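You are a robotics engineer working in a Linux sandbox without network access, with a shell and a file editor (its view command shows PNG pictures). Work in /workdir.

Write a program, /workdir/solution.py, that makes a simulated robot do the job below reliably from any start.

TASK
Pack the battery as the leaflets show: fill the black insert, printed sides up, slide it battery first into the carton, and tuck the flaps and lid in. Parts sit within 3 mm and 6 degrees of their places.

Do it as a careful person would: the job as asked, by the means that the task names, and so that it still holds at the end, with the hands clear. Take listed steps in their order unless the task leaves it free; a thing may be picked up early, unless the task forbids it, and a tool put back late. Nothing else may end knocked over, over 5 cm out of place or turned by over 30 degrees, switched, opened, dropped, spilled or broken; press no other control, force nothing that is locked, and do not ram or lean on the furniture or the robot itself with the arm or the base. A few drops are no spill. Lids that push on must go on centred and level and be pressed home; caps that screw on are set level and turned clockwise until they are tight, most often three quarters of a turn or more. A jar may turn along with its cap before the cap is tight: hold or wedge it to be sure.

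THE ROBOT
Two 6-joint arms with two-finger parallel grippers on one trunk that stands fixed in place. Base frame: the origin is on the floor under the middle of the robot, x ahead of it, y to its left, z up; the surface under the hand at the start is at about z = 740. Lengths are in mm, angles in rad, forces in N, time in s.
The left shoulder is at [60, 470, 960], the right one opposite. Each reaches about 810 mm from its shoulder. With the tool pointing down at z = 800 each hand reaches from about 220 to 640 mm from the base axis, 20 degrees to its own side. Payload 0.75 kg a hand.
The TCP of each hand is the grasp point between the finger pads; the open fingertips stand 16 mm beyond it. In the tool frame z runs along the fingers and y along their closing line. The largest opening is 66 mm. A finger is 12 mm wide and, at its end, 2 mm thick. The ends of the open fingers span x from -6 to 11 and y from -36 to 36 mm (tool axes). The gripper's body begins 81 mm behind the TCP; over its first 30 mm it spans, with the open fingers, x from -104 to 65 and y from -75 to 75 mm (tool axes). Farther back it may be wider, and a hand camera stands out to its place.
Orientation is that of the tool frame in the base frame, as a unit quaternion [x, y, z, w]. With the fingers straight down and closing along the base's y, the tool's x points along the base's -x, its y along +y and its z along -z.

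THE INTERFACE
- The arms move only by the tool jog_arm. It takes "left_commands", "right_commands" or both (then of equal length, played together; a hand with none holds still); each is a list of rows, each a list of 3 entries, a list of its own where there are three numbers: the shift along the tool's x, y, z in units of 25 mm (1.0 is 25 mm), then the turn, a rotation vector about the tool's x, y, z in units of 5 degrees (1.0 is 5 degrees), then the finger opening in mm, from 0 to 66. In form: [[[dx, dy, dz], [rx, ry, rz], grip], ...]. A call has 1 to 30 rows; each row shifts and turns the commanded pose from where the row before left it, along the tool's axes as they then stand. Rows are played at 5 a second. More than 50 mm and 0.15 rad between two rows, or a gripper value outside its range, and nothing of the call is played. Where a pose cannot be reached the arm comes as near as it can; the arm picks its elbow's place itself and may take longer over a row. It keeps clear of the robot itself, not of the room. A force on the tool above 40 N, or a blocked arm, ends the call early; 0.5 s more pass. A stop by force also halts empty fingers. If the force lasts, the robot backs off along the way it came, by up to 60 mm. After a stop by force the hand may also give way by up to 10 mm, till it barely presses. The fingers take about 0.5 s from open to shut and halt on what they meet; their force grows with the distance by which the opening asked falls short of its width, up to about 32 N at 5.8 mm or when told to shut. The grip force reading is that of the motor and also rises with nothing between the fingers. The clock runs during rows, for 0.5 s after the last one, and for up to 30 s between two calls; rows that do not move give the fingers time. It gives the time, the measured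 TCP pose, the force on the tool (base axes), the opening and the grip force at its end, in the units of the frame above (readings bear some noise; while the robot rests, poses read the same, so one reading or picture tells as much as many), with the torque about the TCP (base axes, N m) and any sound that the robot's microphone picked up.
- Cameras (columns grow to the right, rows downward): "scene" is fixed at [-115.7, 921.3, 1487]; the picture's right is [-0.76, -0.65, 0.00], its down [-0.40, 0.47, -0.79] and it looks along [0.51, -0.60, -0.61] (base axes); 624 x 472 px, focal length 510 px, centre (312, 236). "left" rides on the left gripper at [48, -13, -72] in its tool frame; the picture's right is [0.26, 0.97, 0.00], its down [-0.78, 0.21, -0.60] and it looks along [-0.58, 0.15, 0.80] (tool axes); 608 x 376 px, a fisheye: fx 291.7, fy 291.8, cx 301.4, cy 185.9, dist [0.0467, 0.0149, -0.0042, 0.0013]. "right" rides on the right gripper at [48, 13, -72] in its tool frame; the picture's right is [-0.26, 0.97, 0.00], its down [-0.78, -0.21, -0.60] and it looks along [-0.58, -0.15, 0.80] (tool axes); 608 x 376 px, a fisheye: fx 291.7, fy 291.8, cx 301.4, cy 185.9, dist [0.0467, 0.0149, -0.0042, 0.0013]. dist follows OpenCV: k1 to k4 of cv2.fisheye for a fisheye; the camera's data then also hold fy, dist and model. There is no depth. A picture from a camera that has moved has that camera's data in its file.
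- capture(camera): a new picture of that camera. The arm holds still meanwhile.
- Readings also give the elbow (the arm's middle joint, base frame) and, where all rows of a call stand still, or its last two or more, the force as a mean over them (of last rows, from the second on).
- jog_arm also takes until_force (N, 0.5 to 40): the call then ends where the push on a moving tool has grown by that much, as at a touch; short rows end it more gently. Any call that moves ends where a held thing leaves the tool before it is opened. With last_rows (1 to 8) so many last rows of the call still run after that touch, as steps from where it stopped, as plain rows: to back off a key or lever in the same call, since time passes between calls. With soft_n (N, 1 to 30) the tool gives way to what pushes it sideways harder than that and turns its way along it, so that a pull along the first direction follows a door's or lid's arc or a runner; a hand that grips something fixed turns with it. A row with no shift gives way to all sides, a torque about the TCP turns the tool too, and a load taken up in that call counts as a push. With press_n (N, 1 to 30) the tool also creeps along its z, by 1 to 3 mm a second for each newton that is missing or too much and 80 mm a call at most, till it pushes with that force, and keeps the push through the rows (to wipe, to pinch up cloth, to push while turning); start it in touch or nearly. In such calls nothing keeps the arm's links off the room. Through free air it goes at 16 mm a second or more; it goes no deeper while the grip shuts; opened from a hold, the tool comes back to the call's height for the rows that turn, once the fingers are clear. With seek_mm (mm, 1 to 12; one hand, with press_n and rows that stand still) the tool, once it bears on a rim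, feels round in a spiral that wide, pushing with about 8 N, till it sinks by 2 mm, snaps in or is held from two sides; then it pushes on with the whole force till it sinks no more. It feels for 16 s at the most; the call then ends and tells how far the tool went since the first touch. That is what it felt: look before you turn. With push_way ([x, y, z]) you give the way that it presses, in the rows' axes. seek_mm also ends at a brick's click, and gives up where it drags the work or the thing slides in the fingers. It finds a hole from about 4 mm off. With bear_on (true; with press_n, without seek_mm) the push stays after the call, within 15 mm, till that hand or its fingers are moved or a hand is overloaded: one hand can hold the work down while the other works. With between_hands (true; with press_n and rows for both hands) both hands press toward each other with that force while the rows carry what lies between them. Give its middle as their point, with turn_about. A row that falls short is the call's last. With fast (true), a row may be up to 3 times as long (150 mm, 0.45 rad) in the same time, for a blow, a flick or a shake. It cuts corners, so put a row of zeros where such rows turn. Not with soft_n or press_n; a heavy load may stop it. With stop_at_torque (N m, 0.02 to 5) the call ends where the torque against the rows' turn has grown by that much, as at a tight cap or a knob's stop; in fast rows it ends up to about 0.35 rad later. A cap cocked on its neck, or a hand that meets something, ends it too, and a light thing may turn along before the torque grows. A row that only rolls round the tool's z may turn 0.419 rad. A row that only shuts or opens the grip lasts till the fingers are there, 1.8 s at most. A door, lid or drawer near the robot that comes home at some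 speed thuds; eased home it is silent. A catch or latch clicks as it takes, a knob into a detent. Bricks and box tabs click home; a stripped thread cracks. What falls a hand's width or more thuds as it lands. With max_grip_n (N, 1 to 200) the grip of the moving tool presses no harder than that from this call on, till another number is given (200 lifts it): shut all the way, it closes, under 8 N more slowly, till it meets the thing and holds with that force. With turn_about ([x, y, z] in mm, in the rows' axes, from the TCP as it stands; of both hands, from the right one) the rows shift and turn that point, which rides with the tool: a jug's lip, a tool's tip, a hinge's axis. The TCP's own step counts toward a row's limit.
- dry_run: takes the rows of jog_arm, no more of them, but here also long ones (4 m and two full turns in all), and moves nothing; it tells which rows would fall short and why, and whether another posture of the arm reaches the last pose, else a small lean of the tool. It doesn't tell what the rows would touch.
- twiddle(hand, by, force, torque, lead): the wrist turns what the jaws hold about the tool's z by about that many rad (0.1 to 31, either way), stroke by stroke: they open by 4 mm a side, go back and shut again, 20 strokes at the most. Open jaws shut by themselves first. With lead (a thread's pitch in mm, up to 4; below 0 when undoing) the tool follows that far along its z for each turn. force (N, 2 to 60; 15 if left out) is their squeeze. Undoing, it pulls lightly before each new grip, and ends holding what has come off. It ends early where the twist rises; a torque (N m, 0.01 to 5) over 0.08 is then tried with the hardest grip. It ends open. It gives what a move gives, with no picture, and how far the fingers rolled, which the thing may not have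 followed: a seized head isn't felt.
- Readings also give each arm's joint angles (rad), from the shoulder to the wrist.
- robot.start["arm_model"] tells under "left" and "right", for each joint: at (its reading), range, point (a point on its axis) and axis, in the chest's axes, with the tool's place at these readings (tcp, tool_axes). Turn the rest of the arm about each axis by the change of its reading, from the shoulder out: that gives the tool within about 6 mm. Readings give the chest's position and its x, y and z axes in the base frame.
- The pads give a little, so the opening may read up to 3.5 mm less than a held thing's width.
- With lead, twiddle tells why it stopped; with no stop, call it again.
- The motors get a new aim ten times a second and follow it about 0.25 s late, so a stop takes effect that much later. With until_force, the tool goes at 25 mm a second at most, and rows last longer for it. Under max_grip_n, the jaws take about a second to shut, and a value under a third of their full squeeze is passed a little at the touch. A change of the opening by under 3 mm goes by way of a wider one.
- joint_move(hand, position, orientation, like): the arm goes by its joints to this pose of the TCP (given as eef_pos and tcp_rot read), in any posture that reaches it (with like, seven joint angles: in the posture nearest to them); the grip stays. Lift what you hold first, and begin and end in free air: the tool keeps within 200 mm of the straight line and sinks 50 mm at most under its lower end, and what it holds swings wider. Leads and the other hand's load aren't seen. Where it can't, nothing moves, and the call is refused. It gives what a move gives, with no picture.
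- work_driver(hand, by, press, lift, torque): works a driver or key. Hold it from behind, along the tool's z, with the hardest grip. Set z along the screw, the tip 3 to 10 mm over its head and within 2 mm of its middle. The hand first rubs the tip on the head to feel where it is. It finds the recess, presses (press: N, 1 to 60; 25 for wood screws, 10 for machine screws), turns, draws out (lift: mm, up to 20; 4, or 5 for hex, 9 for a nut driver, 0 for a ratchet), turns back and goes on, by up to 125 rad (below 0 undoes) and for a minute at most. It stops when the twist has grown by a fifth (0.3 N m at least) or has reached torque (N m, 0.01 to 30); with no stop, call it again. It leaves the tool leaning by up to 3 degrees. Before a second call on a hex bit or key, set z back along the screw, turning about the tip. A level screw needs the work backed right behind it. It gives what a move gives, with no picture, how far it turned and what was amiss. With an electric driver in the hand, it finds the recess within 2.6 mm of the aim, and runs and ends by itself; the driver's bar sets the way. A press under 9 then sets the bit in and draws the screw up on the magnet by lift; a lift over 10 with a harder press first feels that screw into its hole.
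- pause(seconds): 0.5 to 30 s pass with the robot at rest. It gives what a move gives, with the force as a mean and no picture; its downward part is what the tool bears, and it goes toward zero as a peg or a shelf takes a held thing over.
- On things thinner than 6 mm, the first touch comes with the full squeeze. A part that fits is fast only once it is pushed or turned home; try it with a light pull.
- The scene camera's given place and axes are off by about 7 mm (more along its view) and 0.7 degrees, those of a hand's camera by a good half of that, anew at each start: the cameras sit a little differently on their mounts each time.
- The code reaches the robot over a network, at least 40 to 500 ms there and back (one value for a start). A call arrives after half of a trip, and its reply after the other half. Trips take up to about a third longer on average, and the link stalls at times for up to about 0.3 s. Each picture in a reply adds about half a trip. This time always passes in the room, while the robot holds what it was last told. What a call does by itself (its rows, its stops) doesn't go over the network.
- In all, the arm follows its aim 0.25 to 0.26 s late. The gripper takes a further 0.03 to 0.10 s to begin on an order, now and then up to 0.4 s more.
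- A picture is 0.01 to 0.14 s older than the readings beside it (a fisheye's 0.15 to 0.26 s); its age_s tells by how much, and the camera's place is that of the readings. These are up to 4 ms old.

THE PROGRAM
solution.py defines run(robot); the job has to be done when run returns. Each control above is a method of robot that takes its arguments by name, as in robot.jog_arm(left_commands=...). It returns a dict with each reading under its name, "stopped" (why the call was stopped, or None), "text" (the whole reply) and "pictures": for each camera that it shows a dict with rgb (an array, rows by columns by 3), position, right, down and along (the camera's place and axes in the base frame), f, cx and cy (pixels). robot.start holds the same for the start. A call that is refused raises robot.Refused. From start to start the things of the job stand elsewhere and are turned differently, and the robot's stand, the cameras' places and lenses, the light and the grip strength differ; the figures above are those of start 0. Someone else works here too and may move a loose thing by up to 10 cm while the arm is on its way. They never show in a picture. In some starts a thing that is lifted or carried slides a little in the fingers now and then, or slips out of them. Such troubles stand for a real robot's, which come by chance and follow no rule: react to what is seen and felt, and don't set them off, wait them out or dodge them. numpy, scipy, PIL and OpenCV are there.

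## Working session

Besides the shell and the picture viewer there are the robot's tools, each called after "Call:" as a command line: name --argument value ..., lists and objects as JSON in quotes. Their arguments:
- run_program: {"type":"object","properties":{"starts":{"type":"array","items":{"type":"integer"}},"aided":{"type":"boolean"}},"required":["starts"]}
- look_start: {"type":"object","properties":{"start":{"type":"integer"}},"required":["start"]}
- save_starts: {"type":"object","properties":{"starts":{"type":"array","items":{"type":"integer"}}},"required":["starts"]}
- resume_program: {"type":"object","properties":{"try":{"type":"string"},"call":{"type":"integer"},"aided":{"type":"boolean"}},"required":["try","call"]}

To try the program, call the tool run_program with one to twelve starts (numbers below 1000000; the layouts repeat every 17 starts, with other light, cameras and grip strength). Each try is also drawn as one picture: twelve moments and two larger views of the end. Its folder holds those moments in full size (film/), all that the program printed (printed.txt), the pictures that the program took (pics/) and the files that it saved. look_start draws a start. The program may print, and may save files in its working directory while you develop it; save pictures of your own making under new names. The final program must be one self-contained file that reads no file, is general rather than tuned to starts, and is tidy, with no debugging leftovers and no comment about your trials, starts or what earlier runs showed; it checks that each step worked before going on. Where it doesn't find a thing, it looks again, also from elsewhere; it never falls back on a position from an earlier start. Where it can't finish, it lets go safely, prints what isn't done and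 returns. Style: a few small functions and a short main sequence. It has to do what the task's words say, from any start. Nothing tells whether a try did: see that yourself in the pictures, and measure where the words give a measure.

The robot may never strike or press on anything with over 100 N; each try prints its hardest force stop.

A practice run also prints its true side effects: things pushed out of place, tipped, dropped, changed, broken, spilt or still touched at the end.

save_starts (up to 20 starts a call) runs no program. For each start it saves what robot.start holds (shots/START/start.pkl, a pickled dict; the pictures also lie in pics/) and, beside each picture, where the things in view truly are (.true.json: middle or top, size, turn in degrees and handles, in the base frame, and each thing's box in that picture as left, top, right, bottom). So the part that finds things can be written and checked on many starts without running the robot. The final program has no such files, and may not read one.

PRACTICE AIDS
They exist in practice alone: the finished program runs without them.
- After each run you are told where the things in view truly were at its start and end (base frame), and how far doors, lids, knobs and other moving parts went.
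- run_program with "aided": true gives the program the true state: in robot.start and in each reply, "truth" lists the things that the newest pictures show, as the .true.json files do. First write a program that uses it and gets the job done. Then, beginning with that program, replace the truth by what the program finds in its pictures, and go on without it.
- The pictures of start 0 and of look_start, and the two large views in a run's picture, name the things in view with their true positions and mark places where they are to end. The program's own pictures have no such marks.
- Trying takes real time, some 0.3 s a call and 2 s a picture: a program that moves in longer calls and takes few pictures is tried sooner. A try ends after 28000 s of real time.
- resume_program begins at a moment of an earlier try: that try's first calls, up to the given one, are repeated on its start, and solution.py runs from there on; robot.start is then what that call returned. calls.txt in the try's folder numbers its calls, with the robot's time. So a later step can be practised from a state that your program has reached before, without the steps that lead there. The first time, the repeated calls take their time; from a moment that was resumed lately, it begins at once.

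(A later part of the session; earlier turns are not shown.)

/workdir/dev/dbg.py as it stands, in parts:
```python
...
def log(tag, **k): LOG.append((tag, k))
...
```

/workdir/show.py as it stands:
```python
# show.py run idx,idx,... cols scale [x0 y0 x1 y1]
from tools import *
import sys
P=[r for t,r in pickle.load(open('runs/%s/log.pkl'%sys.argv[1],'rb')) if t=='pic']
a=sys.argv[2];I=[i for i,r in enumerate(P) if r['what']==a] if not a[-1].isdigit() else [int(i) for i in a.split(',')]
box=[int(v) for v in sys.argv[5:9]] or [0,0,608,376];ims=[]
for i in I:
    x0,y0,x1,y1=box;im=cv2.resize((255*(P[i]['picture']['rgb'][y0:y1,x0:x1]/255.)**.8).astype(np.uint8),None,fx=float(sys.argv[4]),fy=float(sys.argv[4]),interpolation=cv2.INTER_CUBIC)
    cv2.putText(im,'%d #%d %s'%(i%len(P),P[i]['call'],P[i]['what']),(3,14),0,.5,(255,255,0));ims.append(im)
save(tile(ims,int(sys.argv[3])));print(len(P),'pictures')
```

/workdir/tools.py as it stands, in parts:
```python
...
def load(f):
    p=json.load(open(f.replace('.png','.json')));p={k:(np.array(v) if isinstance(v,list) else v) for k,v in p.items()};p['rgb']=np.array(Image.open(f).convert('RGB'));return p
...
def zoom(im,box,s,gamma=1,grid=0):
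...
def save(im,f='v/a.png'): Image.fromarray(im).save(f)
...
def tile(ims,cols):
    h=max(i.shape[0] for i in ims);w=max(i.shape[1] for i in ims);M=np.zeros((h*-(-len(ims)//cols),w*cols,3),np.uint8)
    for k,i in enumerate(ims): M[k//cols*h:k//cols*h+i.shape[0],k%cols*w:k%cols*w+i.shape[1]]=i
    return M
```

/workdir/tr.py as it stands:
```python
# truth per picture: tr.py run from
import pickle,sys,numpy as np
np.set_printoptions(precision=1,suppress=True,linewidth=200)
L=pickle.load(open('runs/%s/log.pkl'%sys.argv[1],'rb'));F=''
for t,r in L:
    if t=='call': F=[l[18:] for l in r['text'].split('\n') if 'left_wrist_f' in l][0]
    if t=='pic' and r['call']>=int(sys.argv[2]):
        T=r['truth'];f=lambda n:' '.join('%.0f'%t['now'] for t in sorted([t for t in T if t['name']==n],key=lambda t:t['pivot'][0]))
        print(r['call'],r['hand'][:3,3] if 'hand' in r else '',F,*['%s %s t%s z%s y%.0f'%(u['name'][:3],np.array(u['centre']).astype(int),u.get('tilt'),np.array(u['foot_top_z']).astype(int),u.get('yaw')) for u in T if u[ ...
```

View /workdir/runs/027_start0/film.png

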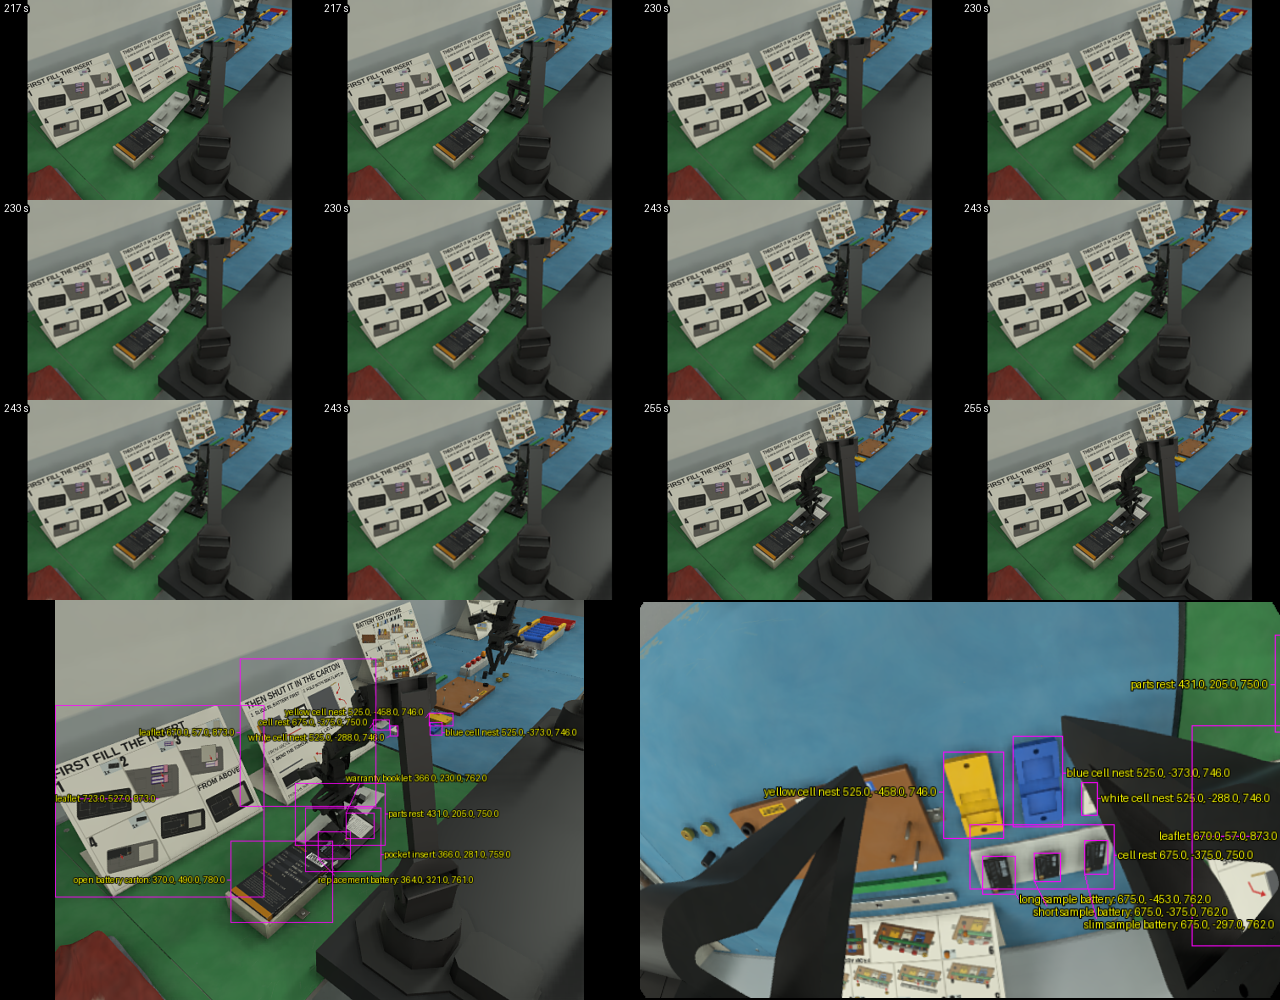

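```bash
cd /workdir; python3 - <<'E'
import pickle
L=pickle.load(open('runs/027_start0/log.pkl','rb'))
for t,r in L:
    if t=='call' and r['call']>=147: print(r['call'],'\n'.join(l for l in r['text'].split('\n') if not l.startswith(('right','chest'))))
E
ls runs/027_start0 runs/027_start0/film runs/026_start0; cat runs/026_start0/printed.txt | head -20; cat runs/026_start0/calls.txt | sed -n 138,160p
```

```text
147 time: 253.3
left_eef_pos: [373.6, 276.1, 802.0]
left_tcp_rot: [-0.028, 0.998, 0.001, -0.052]
left_wrist_force: [-4.0, 2.9, -2.2]
left_wrist_torque: [-0.14, -0.05, -0.04]
left_gripper_width: 16.1
left_grasp_force: 31.7
left_joint angles: [0.525, 0.407, 0.0, 1.944, 0.068, 0.883, 0.534]
left_elbow: [209.2, 385.6, 1212.5]
left joints allow a turn about the tool's z of: [3.491, -2.443]
149 time: 255.1
left_eef_pos: [375.0, 284.6, 802.2]
left_tcp_rot: [-0.028, 0.998, -0.001, -0.051]
left_wrist_force: [-2.3, 2.1, 0.7]
left_wrist_torque: [-0.09, 0.01, -0.01]
left_gripper_width: 10.3
left_grasp_force: 0.0
left_joint angles: [0.504, 0.398, 0.0, 1.96, 0.068, 0.871, 0.513]
left_elbow: [209.9, 388.6, 1212.2]
left joints allow a turn about the tool's z of: [3.491, -2.443]
stopped in row 5 (left hand): the held thing left the tool; the commanded pose is now the measured one
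runs/026_start0:
calls.txt
film
film.png
log.pkl
pics
printed.txt
solution.py

runs/027_start0:
calls.txt
film
film.png
log.pkl
pics
printed.txt
solution.py

runs/027_start0/film:
00_217s.png
01_217s.png
02_230s.png
03_230s.png
04_230s.png
05_230s.png
06_243s.png
07_243s.png
08_243s.png
09_243s.png
10_255s.png
11_255s.png
Traceback (most recent call last):
  File "solution.py", line 879, in run
    try: f(Spy(robot))
         ~^^^^^^^^^^^^
  File "solution.py", line 931, in run
    L = c.left; M = sight_carton(c, pose(0, -15, 45, pitch=25, yaw=-90))
                    ~~~~~~~~~~~~^^^^^^^^^^^^^^^^^^^^^^^^^^^^^^^^^^^^^^^^
  File "solution.py", line 777, in sight_carton
    cell.sight(cell.look(cell.left), cell.carton, 12)
    ~~~~~~~~~~^^^^^^^^^^^^^^^^^^^^^^^^^^^^^^^^^^^^^^^
  File "solution.py", line 605, in sight
    raise Trouble("the %s is not where it was" % thing.shape.name)
<run_path>.Trouble: the carton is not where it was
138 236.9 s jog_arm
139 237.1 s capture
140 239.4 s jog_arm
141 240.8 s jog_arm
142 243.4 s jog_arm
143 245.3 s jog_arm
144 245.4 s capture
145 247.7 s jog_arm
146 247.8 s capture
147 251.6 s jog_arm
148 251.7 s capture
149 253.8 s jog_arm
150 253.9 s capture
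151 255.5 s jog_arm
152 256.9 s jog_arm
153 257.7 s jog_arm
154 257.8 s capture
155 260.1 s jog_arm
156 260.2 s capture
157 263.7 s jog_arm
158 263.8 s capture
159 267.5 s jog_arm
160 267.6 s capture
```

Call:
resume_program --try "runs/020_start0" --call 130 --aided true

```text
start 0: the program ran to its end; ended at 372 s after 77 calls; force stops 0; side effects: none; picture: runs/028_start0/film.png
truly, at the start (base frame, mm): pocket insert middle [276.0, 124.0, 747.0], turned 93.0 degrees; replacement battery middle [417.0, 294.0, 762.0], turned -81.0 degrees; warranty booklet middle [446.0, 107.0, 761.0], turned -81.0 degrees; adhesive strip pack middle [403.0, 191.0, 761.0], turned -81.0 degrees; adhesive strip pack middle [462.0, 200.0, 761.0], turned -81.0 degrees; open battery carton middle [370.0, 490.0, 780.0], turned 180.0 degrees; dust flap middle [425.0, 382.0, 781.0], turned to 105.0 degrees (shut 0.0, open 150.0); tuck tongue middle [369.0, 366.0, 768.0], turned to 80.0 degrees (shut -20.0, open 90.0); carton lid middle [369.0, 381.0, 769.0], turned to 100.0 degrees (shut 0.0, open 175.0); parts rest middle [431.0, 205.0, 750.0], turned -81.0 degrees; leaflet middle [670.0, 57.0, 873.0], turned -90.0 degrees; white cell nest middle [525.0, -288.0, 746.0], turned -90.0 degrees
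truly, at the end (base frame, mm): open battery carton middle [371.0, 490.0, 780.0], turned -180.0 degrees; tuck tongue middle [371.0, 394.0, 788.0], turned to -7.2 degrees (shut -20.0, open 90.0); carton lid middle [371.0, 388.0, 780.0], turned to 11.3 degrees (shut 0.0, open 175.0); parts rest middle [431.0, 205.0, 750.0], turned -81.0 degrees; yellow cell nest middle [525.0, -458.0, 746.0], turned -90.0 degrees; blue cell nest middle [525.0, -373.0, 746.0], turned -90.0 degrees; white cell nest middle [525.0, -288.0, 746.0], turned -90.0 degrees; leaflet middle [723.0, 527.0, 873.0], turned -95.0 degrees; long sample battery middle [675.0, -453.0, 762.0], turned 0.0 degrees; short sample battery middle [675.0, -375.0, 762.0], turned 0.0 degrees; leaflet middle [670.0, 57.0, 873.0], turned -90.0 degrees; cell rest middle [675.0, -375.0, 750.0], turned -90.0 degrees; slim sample battery middle [675.0, -297.0, 762.0], turned 0.0 degrees
truly, parts that move: dust flap turns from 0 (shut) to 150 (open) degrees: 105 at the start, 1.7 to 105 on the way, 5.6 at the end; tuck tongue turns from -20 (shut) to 90 (open) degrees: 80 at the start, -25 to 80 on the way, -7.2 at the end; carton lid turns from 0 (shut) to 175 (open) degrees: 100 at the start, -0 to 100.2 on the way, 11.3 at the end; dust flap turns from 0 (shut) to 150 (open) degrees: 105 at the start, 105 to 105 on the way, 105 at the end; dust flap turns from 0 (shut) to 150 (open) degrees: 105 at the start, 105 to 105 on the way, 105 at the end; dust flap turns from 0 (shut) to 150 (open) degrees: 105 at the start, -0 to 105 on the way, 42 at the end; dust flap turns from 0 (shut) to 150 (open) degrees: 105 at the start, 105 to 105 on the way, 105 at the end; dust flap turns from 0 (shut) to 150 (open) degrees: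 105 at the start, -0 to 105 on the way, 43.5 at the end
checkpoint home 172
  #179 jog_arm None ['heard: thud']
held [43.67 -0.71  8.08] flaps 105 lid 100 tongue 80 None
off [ 10.66 -19.7   45.61] flaps 105 43 lid 100 tongue 80 None
  #186 jog_arm None ['heard: thud']
held [-41.02  -2.     7.37] flaps 44 lid 100 tongue 80 None
off [ -7.29 -20.56  44.85] flaps 42 44 lid 100 tongue 80 None
True
checkpoint flaps 192
  #194 jog_arm None ['heard: thud']
bent [ -0.31 -11.51   9.63] flaps 34 lid 80 tongue -25 [1.5, -3.0, -0.5]
back [ -0.45 -25.74  -5.29] flaps 39 lid 85 tongue -25 None
checkpoint bent 196
shut [  0.5  -15.3   -4.22] flaps 39 lid 85 tongue -25 [3.7, -1.6, -2.4]
shut [  0.88 -14.08   1.22] flaps 24 lid 70 tongue -25 [3.1, -2.6, -1.5]
shut [ -0.81 -11.65   4.4 ] flaps 15 lid 55 tongue -24 [-0.3, 0.0, -1.5]
shut [ 0.4  -9.82  6.83] flaps 9 lid 44 tongue -23 [-0.1, -1.0, -0.9]
shut [-0.21 -8.09  8.96] flaps 4 lid 32 tongue -22 [-0.7, -0.5, -1.1]
  #202 jog_arm None ['heard: thud, thud, thud']
shut [-0.39 -5.79  9.61] flaps 9 lid 20 tongue -20 [0.9, -1.9, -1.2]
  #203 jog_arm None ['heard: thud']
shut [-0.47 -1.15  9.75] flaps 2 lid -0 tongue -7 [1.6, -5.2, -1.5]
off [ -0.87 -11.     9.4 ] flaps 6 lid 11 tongue -7 [-2.5, 3.4, 0.7]
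later [ -0.87 -11.     9.4 ] flaps 6 lid 11 tongue -7 [-0.4, 1.0, -1.1]
end [  1.12 -14.9   46.4 ] flaps  lid 11 tongue -7 None
```

```bash
cd /workdir; cat tools.py; python3 - <<'E'
import json
for t in json.load(open('shots/0/pics/000_scene.true.json')):
    if t['name'] in ('dust flap','tuck tongue','carton lid','open battery carton','pocket insert'): print(t)
E
ls v pics | head -50; python3 show.py 028_start0 -1,-2,-3,-4 2 1
```

```text
import numpy as np, cv2, pickle, json
from PIL import Image
from scipy.spatial.transform import Rotation as Rot
np.set_printoptions(precision=2,suppress=True,linewidth=200)
def rz(d): return Rot.from_euler('z',d,degrees=True).as_matrix()
def rx(d): return Rot.from_euler('x',d,degrees=True).as_matrix()
def ry(d): return Rot.from_euler('y',d,degrees=True).as_matrix()
def load(f):
    p=json.load(open(f.replace('.png','.json')));p={k:(np.array(v) if isinstance(v,list) else v) for k,v in p.items()};p['rgb']=np.array(Image.open(f).convert('RGB'));return p
def camR(p): 
    u,_,vt=np.linalg.svd(np.array([p['right'],p['down'],p['along']]).T);return u@vt
def projc(p,X):
    X=np.asarray(X,float)
    if 'dist' not in p: return np.stack([p['cx']+p['f']*X[...,0]/X[...,2],p['cy']+p['f']*X[...,1]/X[...,2]],-1)
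    r=np.hypot(X[...,0],X[...,1])+1e-9;t=np.arctan2(r,X[...,2]);k=p['dist'];td=t*(1+k[0]*t**2+k[1]*t**4+k[2]*t**6+k[3]*t**8)
    return np.stack([p['cx']+p['f']*td*X[...,0]/r,p['cy']+p['fy']*td*X[...,1]/r],-1)
def proj(p,X): return projc(p,(np.asarray(X,float)-p['position'])@camR(p))
def rayc(p,uv):
    uv=np.asarray(uv,float);x=(uv[...,0]-p['cx'])/p['f'];y=(uv[...,1]-p['cy'])/p.get('fy',p['f'])
    if 'dist' not in p:
        d=np.stack([x,y,np.ones_like(x)],-1);return d/np.linalg.norm(d,axis=-1,keepdims=True)
    td=np.hypot(x,y)+1e-12;t=td.copy();k=p['dist']
    for _ in range(12): t=td/(1+k[0]*t**2+k[1]*t**4+k[2]*t**6+k[3]*t**8)
    return np.stack([np.sin(t)*x/td,np.sin(t)*y/td,np.cos(t)],-1)
def onplane(p,uv,z):
    d=rayc(p,uv)@camR(p).T;return p['position']+d*((z-p['position'][2])/d[...,2])[...,None]
def zoom(im,box,s,gamma=1,grid=0):
    x0,y0,x1,y1=box;c=im[y0:y1,x0:x1]
    c=(255*(c/255.)**gamma).astype(np.uint8)
    c=cv2.resize(c,None,fx=s,fy=s,interpolation=cv2.INTER_CUBIC)
    if grid:
        for x in range(-(-x0//grid)*grid,x1,grid):
            X=int((x-x0+.5)*s);cv2.line(c,(X,0),(X,8),(255,255,0));cv2.putText(c,str(x),(X+2,18),0,.4,(255,255,0))
        for y in range(-(-y0//grid)*grid,y1,grid):
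            Y=int((y-y0+.5)*s);cv2.line(c,(0,Y),(8,Y),(255,255,0));cv2.putText(c,str(y),(10,Y+4),0,.4,(255,255,0))
    return c
def save(im,f='v/a.png'): Image.fromarray(im).save(f)
def plot(series,w=300,h=240,title=''):
    im=np.full((h,w,3),255,np.uint8);al=np.vstack([np.c_[x,y] for x,y in series]);lo=al.min(0);hi=al.max(0);sp=np.maximum(hi-lo,1e-9)
    cols=[(220,0,0),(0,150,0),(0,0,220),(200,120,0),(150,0,150),(0,150,150)]
    f=lambda P:np.c_[25+(P[:,0]-lo[0])/sp[0]*(w-35),h-18-(P[:,1]-lo[1])/sp[1]*(h-36)].astype(np.int32)
    o=f(np.zeros((1,2)))[0];cv2.line(im,(0,int(o[1])),(w,int(o[1])),(200,200,200));cv2.line(im,(int(o[0]),0),(int(o[0]),h),(200,200,200))
    for k,(x,y) in enumerate(series):
        cv2.polylines(im,[f(np.c_[x,y])],False,cols[k%6],1,cv2.LINE_AA)
    cv2.putText(im,'%s x %.0f..%.0f y %.1f..%.1f'%(title,lo[0],hi[0],lo[1],hi[1]),(2,12),0,.42,(0,0,0))
    return im
def tile(ims,cols):
    h=max(i.shape[0] for i in ims);w=max(i.shape[1] for i in ims);M=np.zeros((h*-(-len(ims)//cols),w*cols,3),np.uint8)
    for k,i in enumerate(ims): M[k//cols*h:k//cols*h+i.shape[0],k%cols*w:k%cols*w+i.shape[1]]=i
    return M
pics:

v:
a.png
b.png
det.pkl
fing.pkl
left.png
obs.pkl
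right.png
scene.png
27 picturesTraceback (most recent call last):
  File "<stdin>", line 3, in <module>
TypeError: string indices must be integers, not 'str'
```

View /workdir/v/a.png

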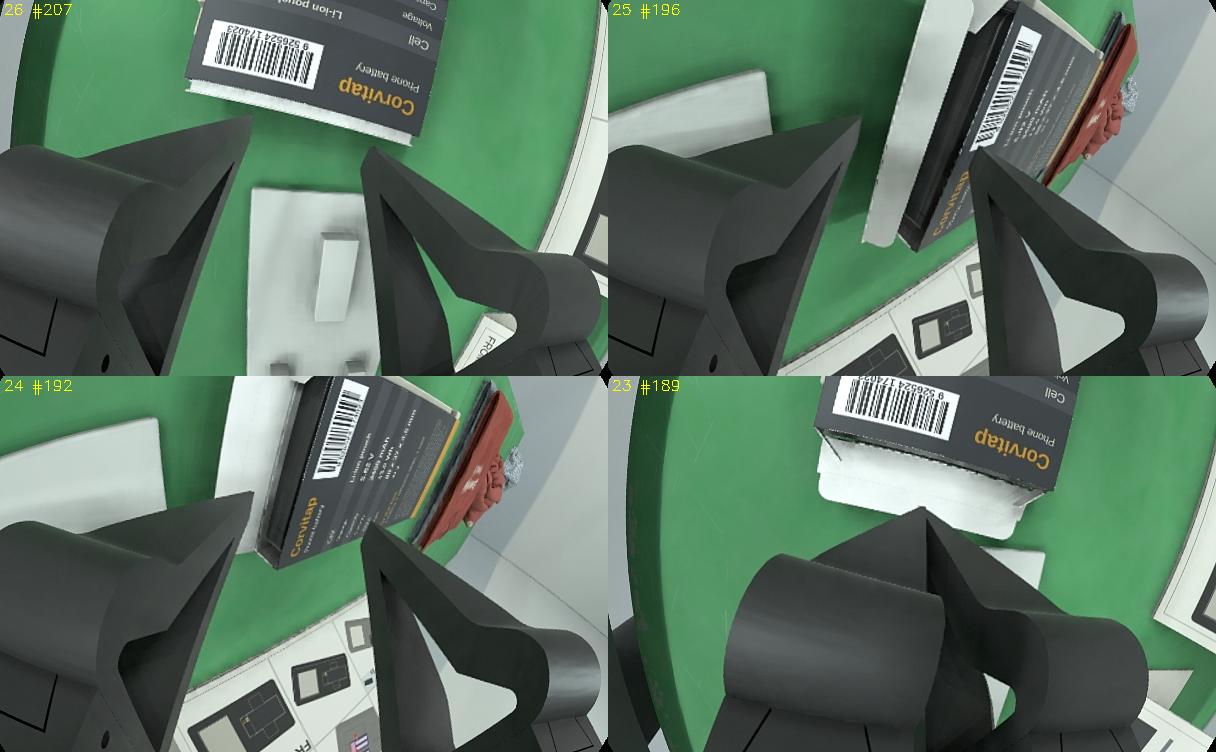

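```bash
cd /workdir; python3 - <<'E'
import json
J=json.load(open('shots/0/pics/000_scene.true.json'))
print(J.keys())
for k,v in J.items():
  if isinstance(v,list):
    for t in v:
      if t['name'] in ('dust flap','tuck tongue','carton lid','open battery carton','pocket insert'): print(t)
E
```

```text
dict_keys(['time_s', 'things'])
{'name': 'pocket insert', 'centre': [276.0, 124.0, 747.0], 'size': [187.0, 100.0, 14.0], 'yaw': 93.0, 'tilt': 0, 'foot_top_z': [740.0, 754.0], 'box': [376, 234, 438, 299]}
{'name': 'open battery carton', 'centre': [370.0, 490.0, 780.0], 'size': [109.0, 198.0, 20.0], 'yaw': 180.0, 'tilt': 0, 'foot_top_z': [770.0, 790.0], 'box': [207, 284, 327, 380]}
{'name': 'dust flap', 'centre': [425.0, 382.0, 781.0], 'handles': [[427.0, 376.0, 781.0]], 'moves': 'turns', 'axis': [0.0, 0.0, 1.0], 'pivot': [423.0, 390.0, 781.0], 'now': 105.0, 'shut_open': [0.0, 150.0]}
{'name': 'tuck tongue', 'centre': [369.0, 366.0, 768.0], 'handles': [[369.0, 361.0, 768.0]], 'moves': 'turns', 'axis': [1.0, -0.01, 0.0], 'pivot': [369.0, 373.0, 768.0], 'now': 80.0, 'shut_open': [-20.0, 90.0], 'box': [292, 285, 333, 309]}
{'name': 'carton lid', 'centre': [369.0, 381.0, 769.0], 'handles': [[369.0, 373.0, 768.0]], 'moves': 'turns', 'axis': [1.0, -0.01, 0.0], 'pivot': [369.0, 389.0, 771.0], 'now': 100.0, 'shut_open': [0.0, 175.0], 'box': [291, 287, 331, 315]}
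```

```bash
cd /workdir; ls runs/002_start12/pics runs/003_start12/pics | head -60; python3 - <<'E'
import json,glob
best=[]
for f in glob.glob('shots/*/pics/*.true.json'):
    for t in json.load(open(f))['things']:
        if t['name']=='leaflet' and 'box' in t:
            b=t['box'];best.append(((b[2]-b[0])*(b[3]-b[1]),f,t['centre'],b))
for b in sorted(best)[::-1][:12]: print(b)
E
```

```text
runs/002_start12/pics:
000_scene.png
(103796, 'shots/7/pics/000_left.true.json', [549.0, 523.0, 873.0], [182, 43, 519, 351])
(103360, 'shots/6/pics/000_left.true.json', [615.0, -36.0, 873.0], [-49, 53, 255, 393])
(102843, 'shots/14/pics/000_left.true.json', [666.0, 482.0, 873.0], [180, 116, 531, 409])
(93982, 'shots/14/pics/000_right.true.json', [676.0, 15.0, 873.0], [312, 119, 586, 462])
(93952, 'shots/8/pics/000_left.true.json', [646.0, 530.0, 873.0], [178, 138, 545, 394])
(92411, 'shots/16/pics/000_left.true.json', [645.0, 576.0, 873.0], [213, 153, 554, 424])
(91195, 'shots/13/pics/000_left.true.json', [649.0, 14.0, 873.0], [-23, 97, 276, 402])
(89856, 'shots/12/pics/000_left.true.json', [689.0, 35.0, 873.0], [-53, 92, 235, 404])
(89420, 'shots/6/pics/000_right.true.json', [615.0, -36.0, 873.0], [245, 169, 585, 432])
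(87100, 'shots/3/pics/000_right.true.json', [672.0, -73.0, 873.0], [246, 178, 581, 438])
(85705, 'shots/1/pics/000_right.true.json', [675.0, -81.0, 873.0], [270, 139, 551, 444])
(81918, 'shots/4/pics/000_right.true.json', [675.0, 69.0, 873.0], [260, 199, 593, 445])ls: cannot access 'runs/003_start12/pics': No such file or directory
```

```bash
cd /workdir; python3 - <<'E'
from tools import *
a=load('shots/6/pics/000_right.png')['rgb'];b=load('shots/14/pics/000_right.png')['rgb']
save(tile([zoom(a,(240,160,608,376),3.2),zoom(b,(280,110,608,376),2.6)],1))
E
```

```text
(no output)
```

View /workdir/v/a.png

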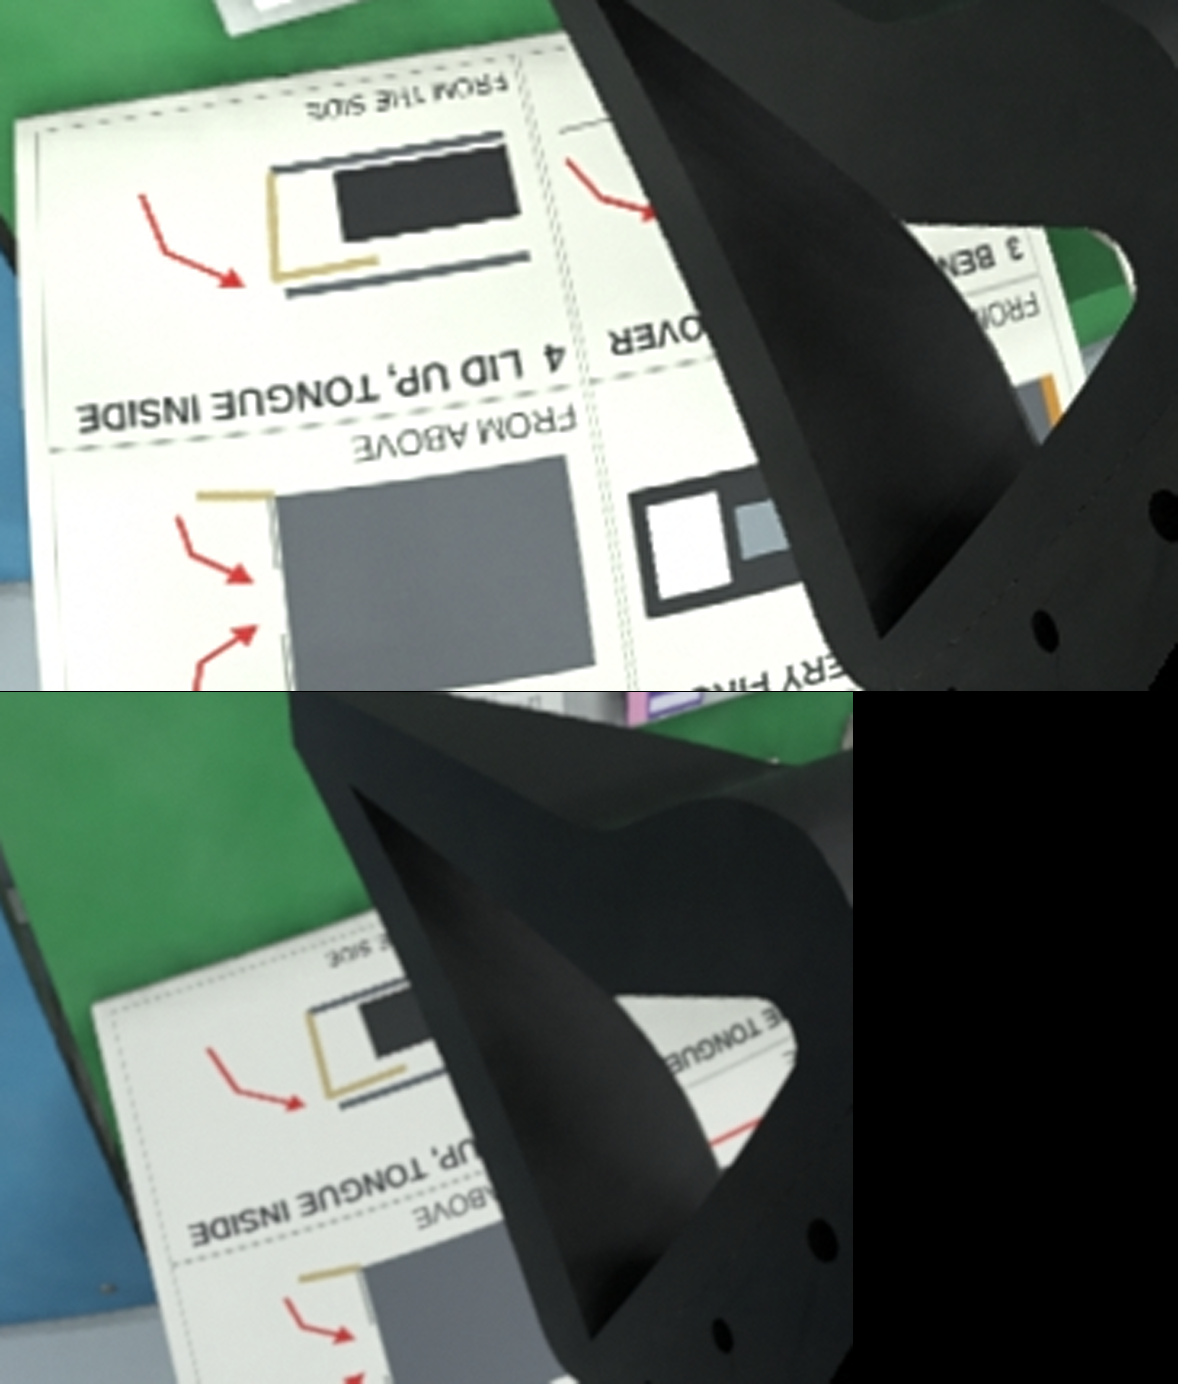

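```bash
cd /workdir; cat t8.py | head -30; cat summ.py | head -30; cat notes.py st.py; python3 tr.py 028_start0 150; python3 show.py 028_start0 9,11,12,13,15,17,18,19,20 3 .7
```

```text
from off import *
import json,time
def things(n):
    T=[]
    for f in glob.glob('shots/%d/pics/*.true.json'%n):
        for t in json.load(open(f))['things']:
            if t['centre'] not in [u['centre'] for u in T]: T.append(t)
    return T
LAY={0:((276,124,93),(431,205,-81),(370,490)),1:((335,31,-99),(483,-32,-88),(370,340)),2:((345,-54,83),(485,-13,-93),(370,440)),3:((255,60,-95),(410,-41,-79),(320,340)),4:((242,241,-99),(449,110,-91),(320,490)),5:((331,127,-102),(488,157,-91),(420,440)),6:((270,175,-78),(425,4,-87),(320,390)),7:((237,213,-111),(452,65,-88),(320,490)),8:((302,167,-88),(453,75,-84),(370,490)),9:((248,-57,-103),(426,-10,-95),(320,340)),10:((338,189,-79),(519,184,-105),(420,490)),11:((389,-64,91),(559,94,-96),(470,390)),12:((301,131,-65),(518,141,-92),(370,440)),13:((227,86,-74),(399,40,-99),(320,440)),14:((332,37,90),(463,118,-88),(320,440)),15:((353,66,75),(538,88,-85),(420,490)),16:((281,132,-71),(497,194,-85),(370,540))}
def leafgap(T,hand):
    g=999
    for t in T:
        if t['name']=='leaflet':
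            p=apply(inv(pose(*t['centre'][:2],740,yaw=t['yaw']))@hand,HAND)
            g=min(g,np.maximum((abs(p[:,1])-96.5*(1-p[:,2]/265))*.94,abs(p[:,0])-210).min())
    return g
def desc(o,T=None,at=None):
    e=Rotation.from_matrix(o[2].hand[:3,:3]).as_euler('xyz',degrees=True)
    return '%s y%.0f p%.0f s%.0f m%.0f'%(o[1].side[0],e[2],e[1],norm(o[2].hand[:2,3]),o[0])+(' L%.0f'%leafgap(T,at@o[2].hand) if T else '')
if __name__=='__main__':
  c=Cell(Rb());arms=[c.left,c.right]
  for n,(i,r,k) in LAY.items():
    T=things(n);t0=time.time()
    ins=Thing(INSERT,pose(*i[:2],740,yaw=i[2]));rest=Thing(REST,pose(*r[:2],740,yaw=r[2]));car=Thing(CARTON,pose(*k,770.5,yaw=180))
    parts=[rest.pose@pose(x,y,20.5) for x,y in ((10,30),(10,-30),(100,0),(-90,0))]
    ways=[[(a,g,ease(a,p@g.hand)) for a in arms for g in GRIPS[s] if ease(a,p@g.hand)>0] for p,(s,_,_) in zip(parts,CONTENTS)]
    def merit(P):
        return [max([(min(e,ease(a,P@seat@g.hand))-g.awkwardness-4*(a.side=='right'),a,g) for a,g,e in w],key=lambda o:o[0]) for w,(s,seat,_) in zip(ways,CONTENTS)]+[choose(arms[:1],WALL_GRIPS,P)]
    here=merit(ins.pose)
    cands=[rest.pose@pose(u,-v) for u in range(-150,101,50) for v in (118,145,180,215)]
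import json,glob,pickle
for s in range(17):
    th={}
    for c in ['scene','left','right']:
        for t in json.load(open(f'shots/{s}/pics/000_{c}.true.json'))['things']:
            th[(t['name'],tuple(t['centre']))]=t
    st=pickle.load(open(f'shots/{s}/start.pkl','rb'))
    print('start',s, st['left_eef_pos'], st['right_eef_pos'], st['pictures']['scene']['position'], st['arm_model']['left']['point'][1],st['chest position'])
    for k,t in sorted(th.items()):
        print('   ',t['name'],t['centre'],t.get('size'),t.get('yaw'),t.get('now'),t.get('pivot',''))
import sys,pickle
a,b=(int(sys.argv[2]),int(sys.argv[3])) if len(sys.argv)>3 else (0,1e9)
for t,r in pickle.load(open('runs/%s/log.pkl'%sys.argv[1],'rb')):
    if t=='note' and a<=r['call']<=b: print('#%d'%r['call'],' '.join(r['text'].split()))
# load a checkpoint offline
from off import *
import base64,zlib,io,sys
def state(run,name):
    c=[r for t,r in pickle.load(open('runs/%s/log.pkl'%run,'rb')) if t=='check' and r['name']==name][-1];G=globals();rb=Replay()
    class U(pickle.Unpickler):
        def persistent_load(s,i): return rb if i=='robot' else G[i[1:]] if i[0]=='C' else [v for v in G.values() if isinstance(v,Shape) and v.name==i[1:]][0]
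    return U(io.BytesIO(zlib.decompress(base64.b64decode(c['blob'])))).load()
def eul(T): return np.r_[T[:3,3],Rotation.from_matrix(T[:3,:3]).as_euler('xyz',degrees=True)]
if __name__=='__main__':
    for n in sys.argv[2:]:
        c=state(sys.argv[1],n)[0];print(n,'carton',eul(c.carton.pose),'insert',eul(c.insert.pose),'off',np.degrees(c.left.offsets),'cam',eul(c.left.camera))
152 [370.8 283.1 784.9] [-1.6, 1.6, -1.2] poc [368 296 781] t1 z[773 789] y-90 ope [370 490 780] t0 z[770 790] y180 f 105 l 100 t 80
154 [371.4 292.4 783.6] [3.9, -2.1, -2.6] poc [368 305 780] t1 z[772 788] y-91 ope [370 490 780] t0 z[770 790] y180 f 105 l 100 t 80
156 [369.9 331.2 783.6] [-1.8, 0.8, 0.5] poc [368 344 780] t1 z[773 788] y-90 ope [370 490 780] t0 z[770 790] y180 f 105 l 100 t 80
158 [372.5 372.5 783.5] [-0.1, -1.2, -2.2] poc [370 385 780] t1 z[772 788] y-90 ope [370 490 780] t0 z[770 790] y180 f 105 105 l 100 t 80
163 [370.2 273.1 776.5] [-0.4, 1.2, -0.8] poc [370 385 779] t0 z[772 785] y-90 ope [370 490 780] t0 z[770 790] y180 f 105 l 100 t 80
165 [372.4 318.  778.9] [3.8, -12.6, 0.4] poc [371 417 778] t0 z[772 785] y-90 ope [371 491 780] t0 z[770 790] y-180 f 105 105 l 100 t 80
167 [370.  372.4 775.3] [-1.1, -2.5, -2.4] poc [368 471 778] t0 z[772 785] y-90 ope [371 491 780] t0 z[770 790] y180 f 105 105 l 100 t 80
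169 [373.8 390.1 778.1] [0.1, 0.1, 1.5] poc [369 489 779] t0 z[772 785] y-90 ope [371 491 780] t0 z[770 790] y180 f 105 105 l 100 t 80
172 [372.9 366.9 808.5] [0.9, -0.2, -1.2] poc [369 489 779] t0 z[772 785] y-90 ope [371 490 780] t0 z[770 790] y180 f 105 105 l 100 t 80
174 [373.4 376.9 816.7] [0.6, 1.1, -0.3] poc [369 489 779] t0 z[772 785] y-90 ope [371 490 780] t0 z[770 790] y180 f 105 105 l 100 t 80
177 [439.6 378.  804.2] [3.1, -1.4, -2.8] poc [369 489 779] t0 z[772 785] y-90 ope [371 490 780] t0 z[770 790] y180 f 105 105 l 100 t 80
180 [416.1 386.  777.5] [2.0, -2.8, -2.3] poc [369 489 779] t0 z[772 785] y-90 ope [371 491 780] t0 z[770 790] y-180 f 105 l 100 t 80
182 [383.  367.3 815.1] [0.9, -0.5, -1.0] poc [369 489 779] t0 z[772 785] y-90 ope [371 490 780] t0 z[770 790] y-180 f 105 43 l 100 t 80
184 [306.  378.  804.8] [2.8, 0.1, -2.3] poc [369 489 779] t0 z[772 785] y-90 ope [371 490 780] t0 z[770 790] y-180 f 105 43 l 100 t 80
187 [331.5 385.2 776.9] [-1.2, -2.2, -0.8] poc [369 489 779] t0 z[772 785] y-90 ope [371 491 780] t0 z[770 790] y180 f 44 l 100 t 80
189 [365.2 366.5 814.3] [4.8, -2.9, -1.5] poc [369 489 779] t0 z[772 785] y-90 ope [371 490 780] t0 z[770 790] y180 f 42 44 l 100 t 80
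192 [371.7 365.3 820.5] [-0.1, 1.7, 0.7] poc [369 489 779] t0 z[772 785] y-90 ope [371 490 780] t0 z[770 790] y180 f 42 l 100 t 80
196 [372.  379.9 779.9] [-1.5, 1.5, 0.2] poc [369 489 779] t0 z[772 785] y-90 ope [371 490 780] t0 z[770 790] y180 f 39 l 85 t -25
207 [373.6 376.6 817.5] [1.0, 0.7, -1.2] poc [369 489 779] t0 z[772 785] y-90 ope [371 490 780] t0 z[770 790] y-180 f  l 11 t -7
27 pictures
```

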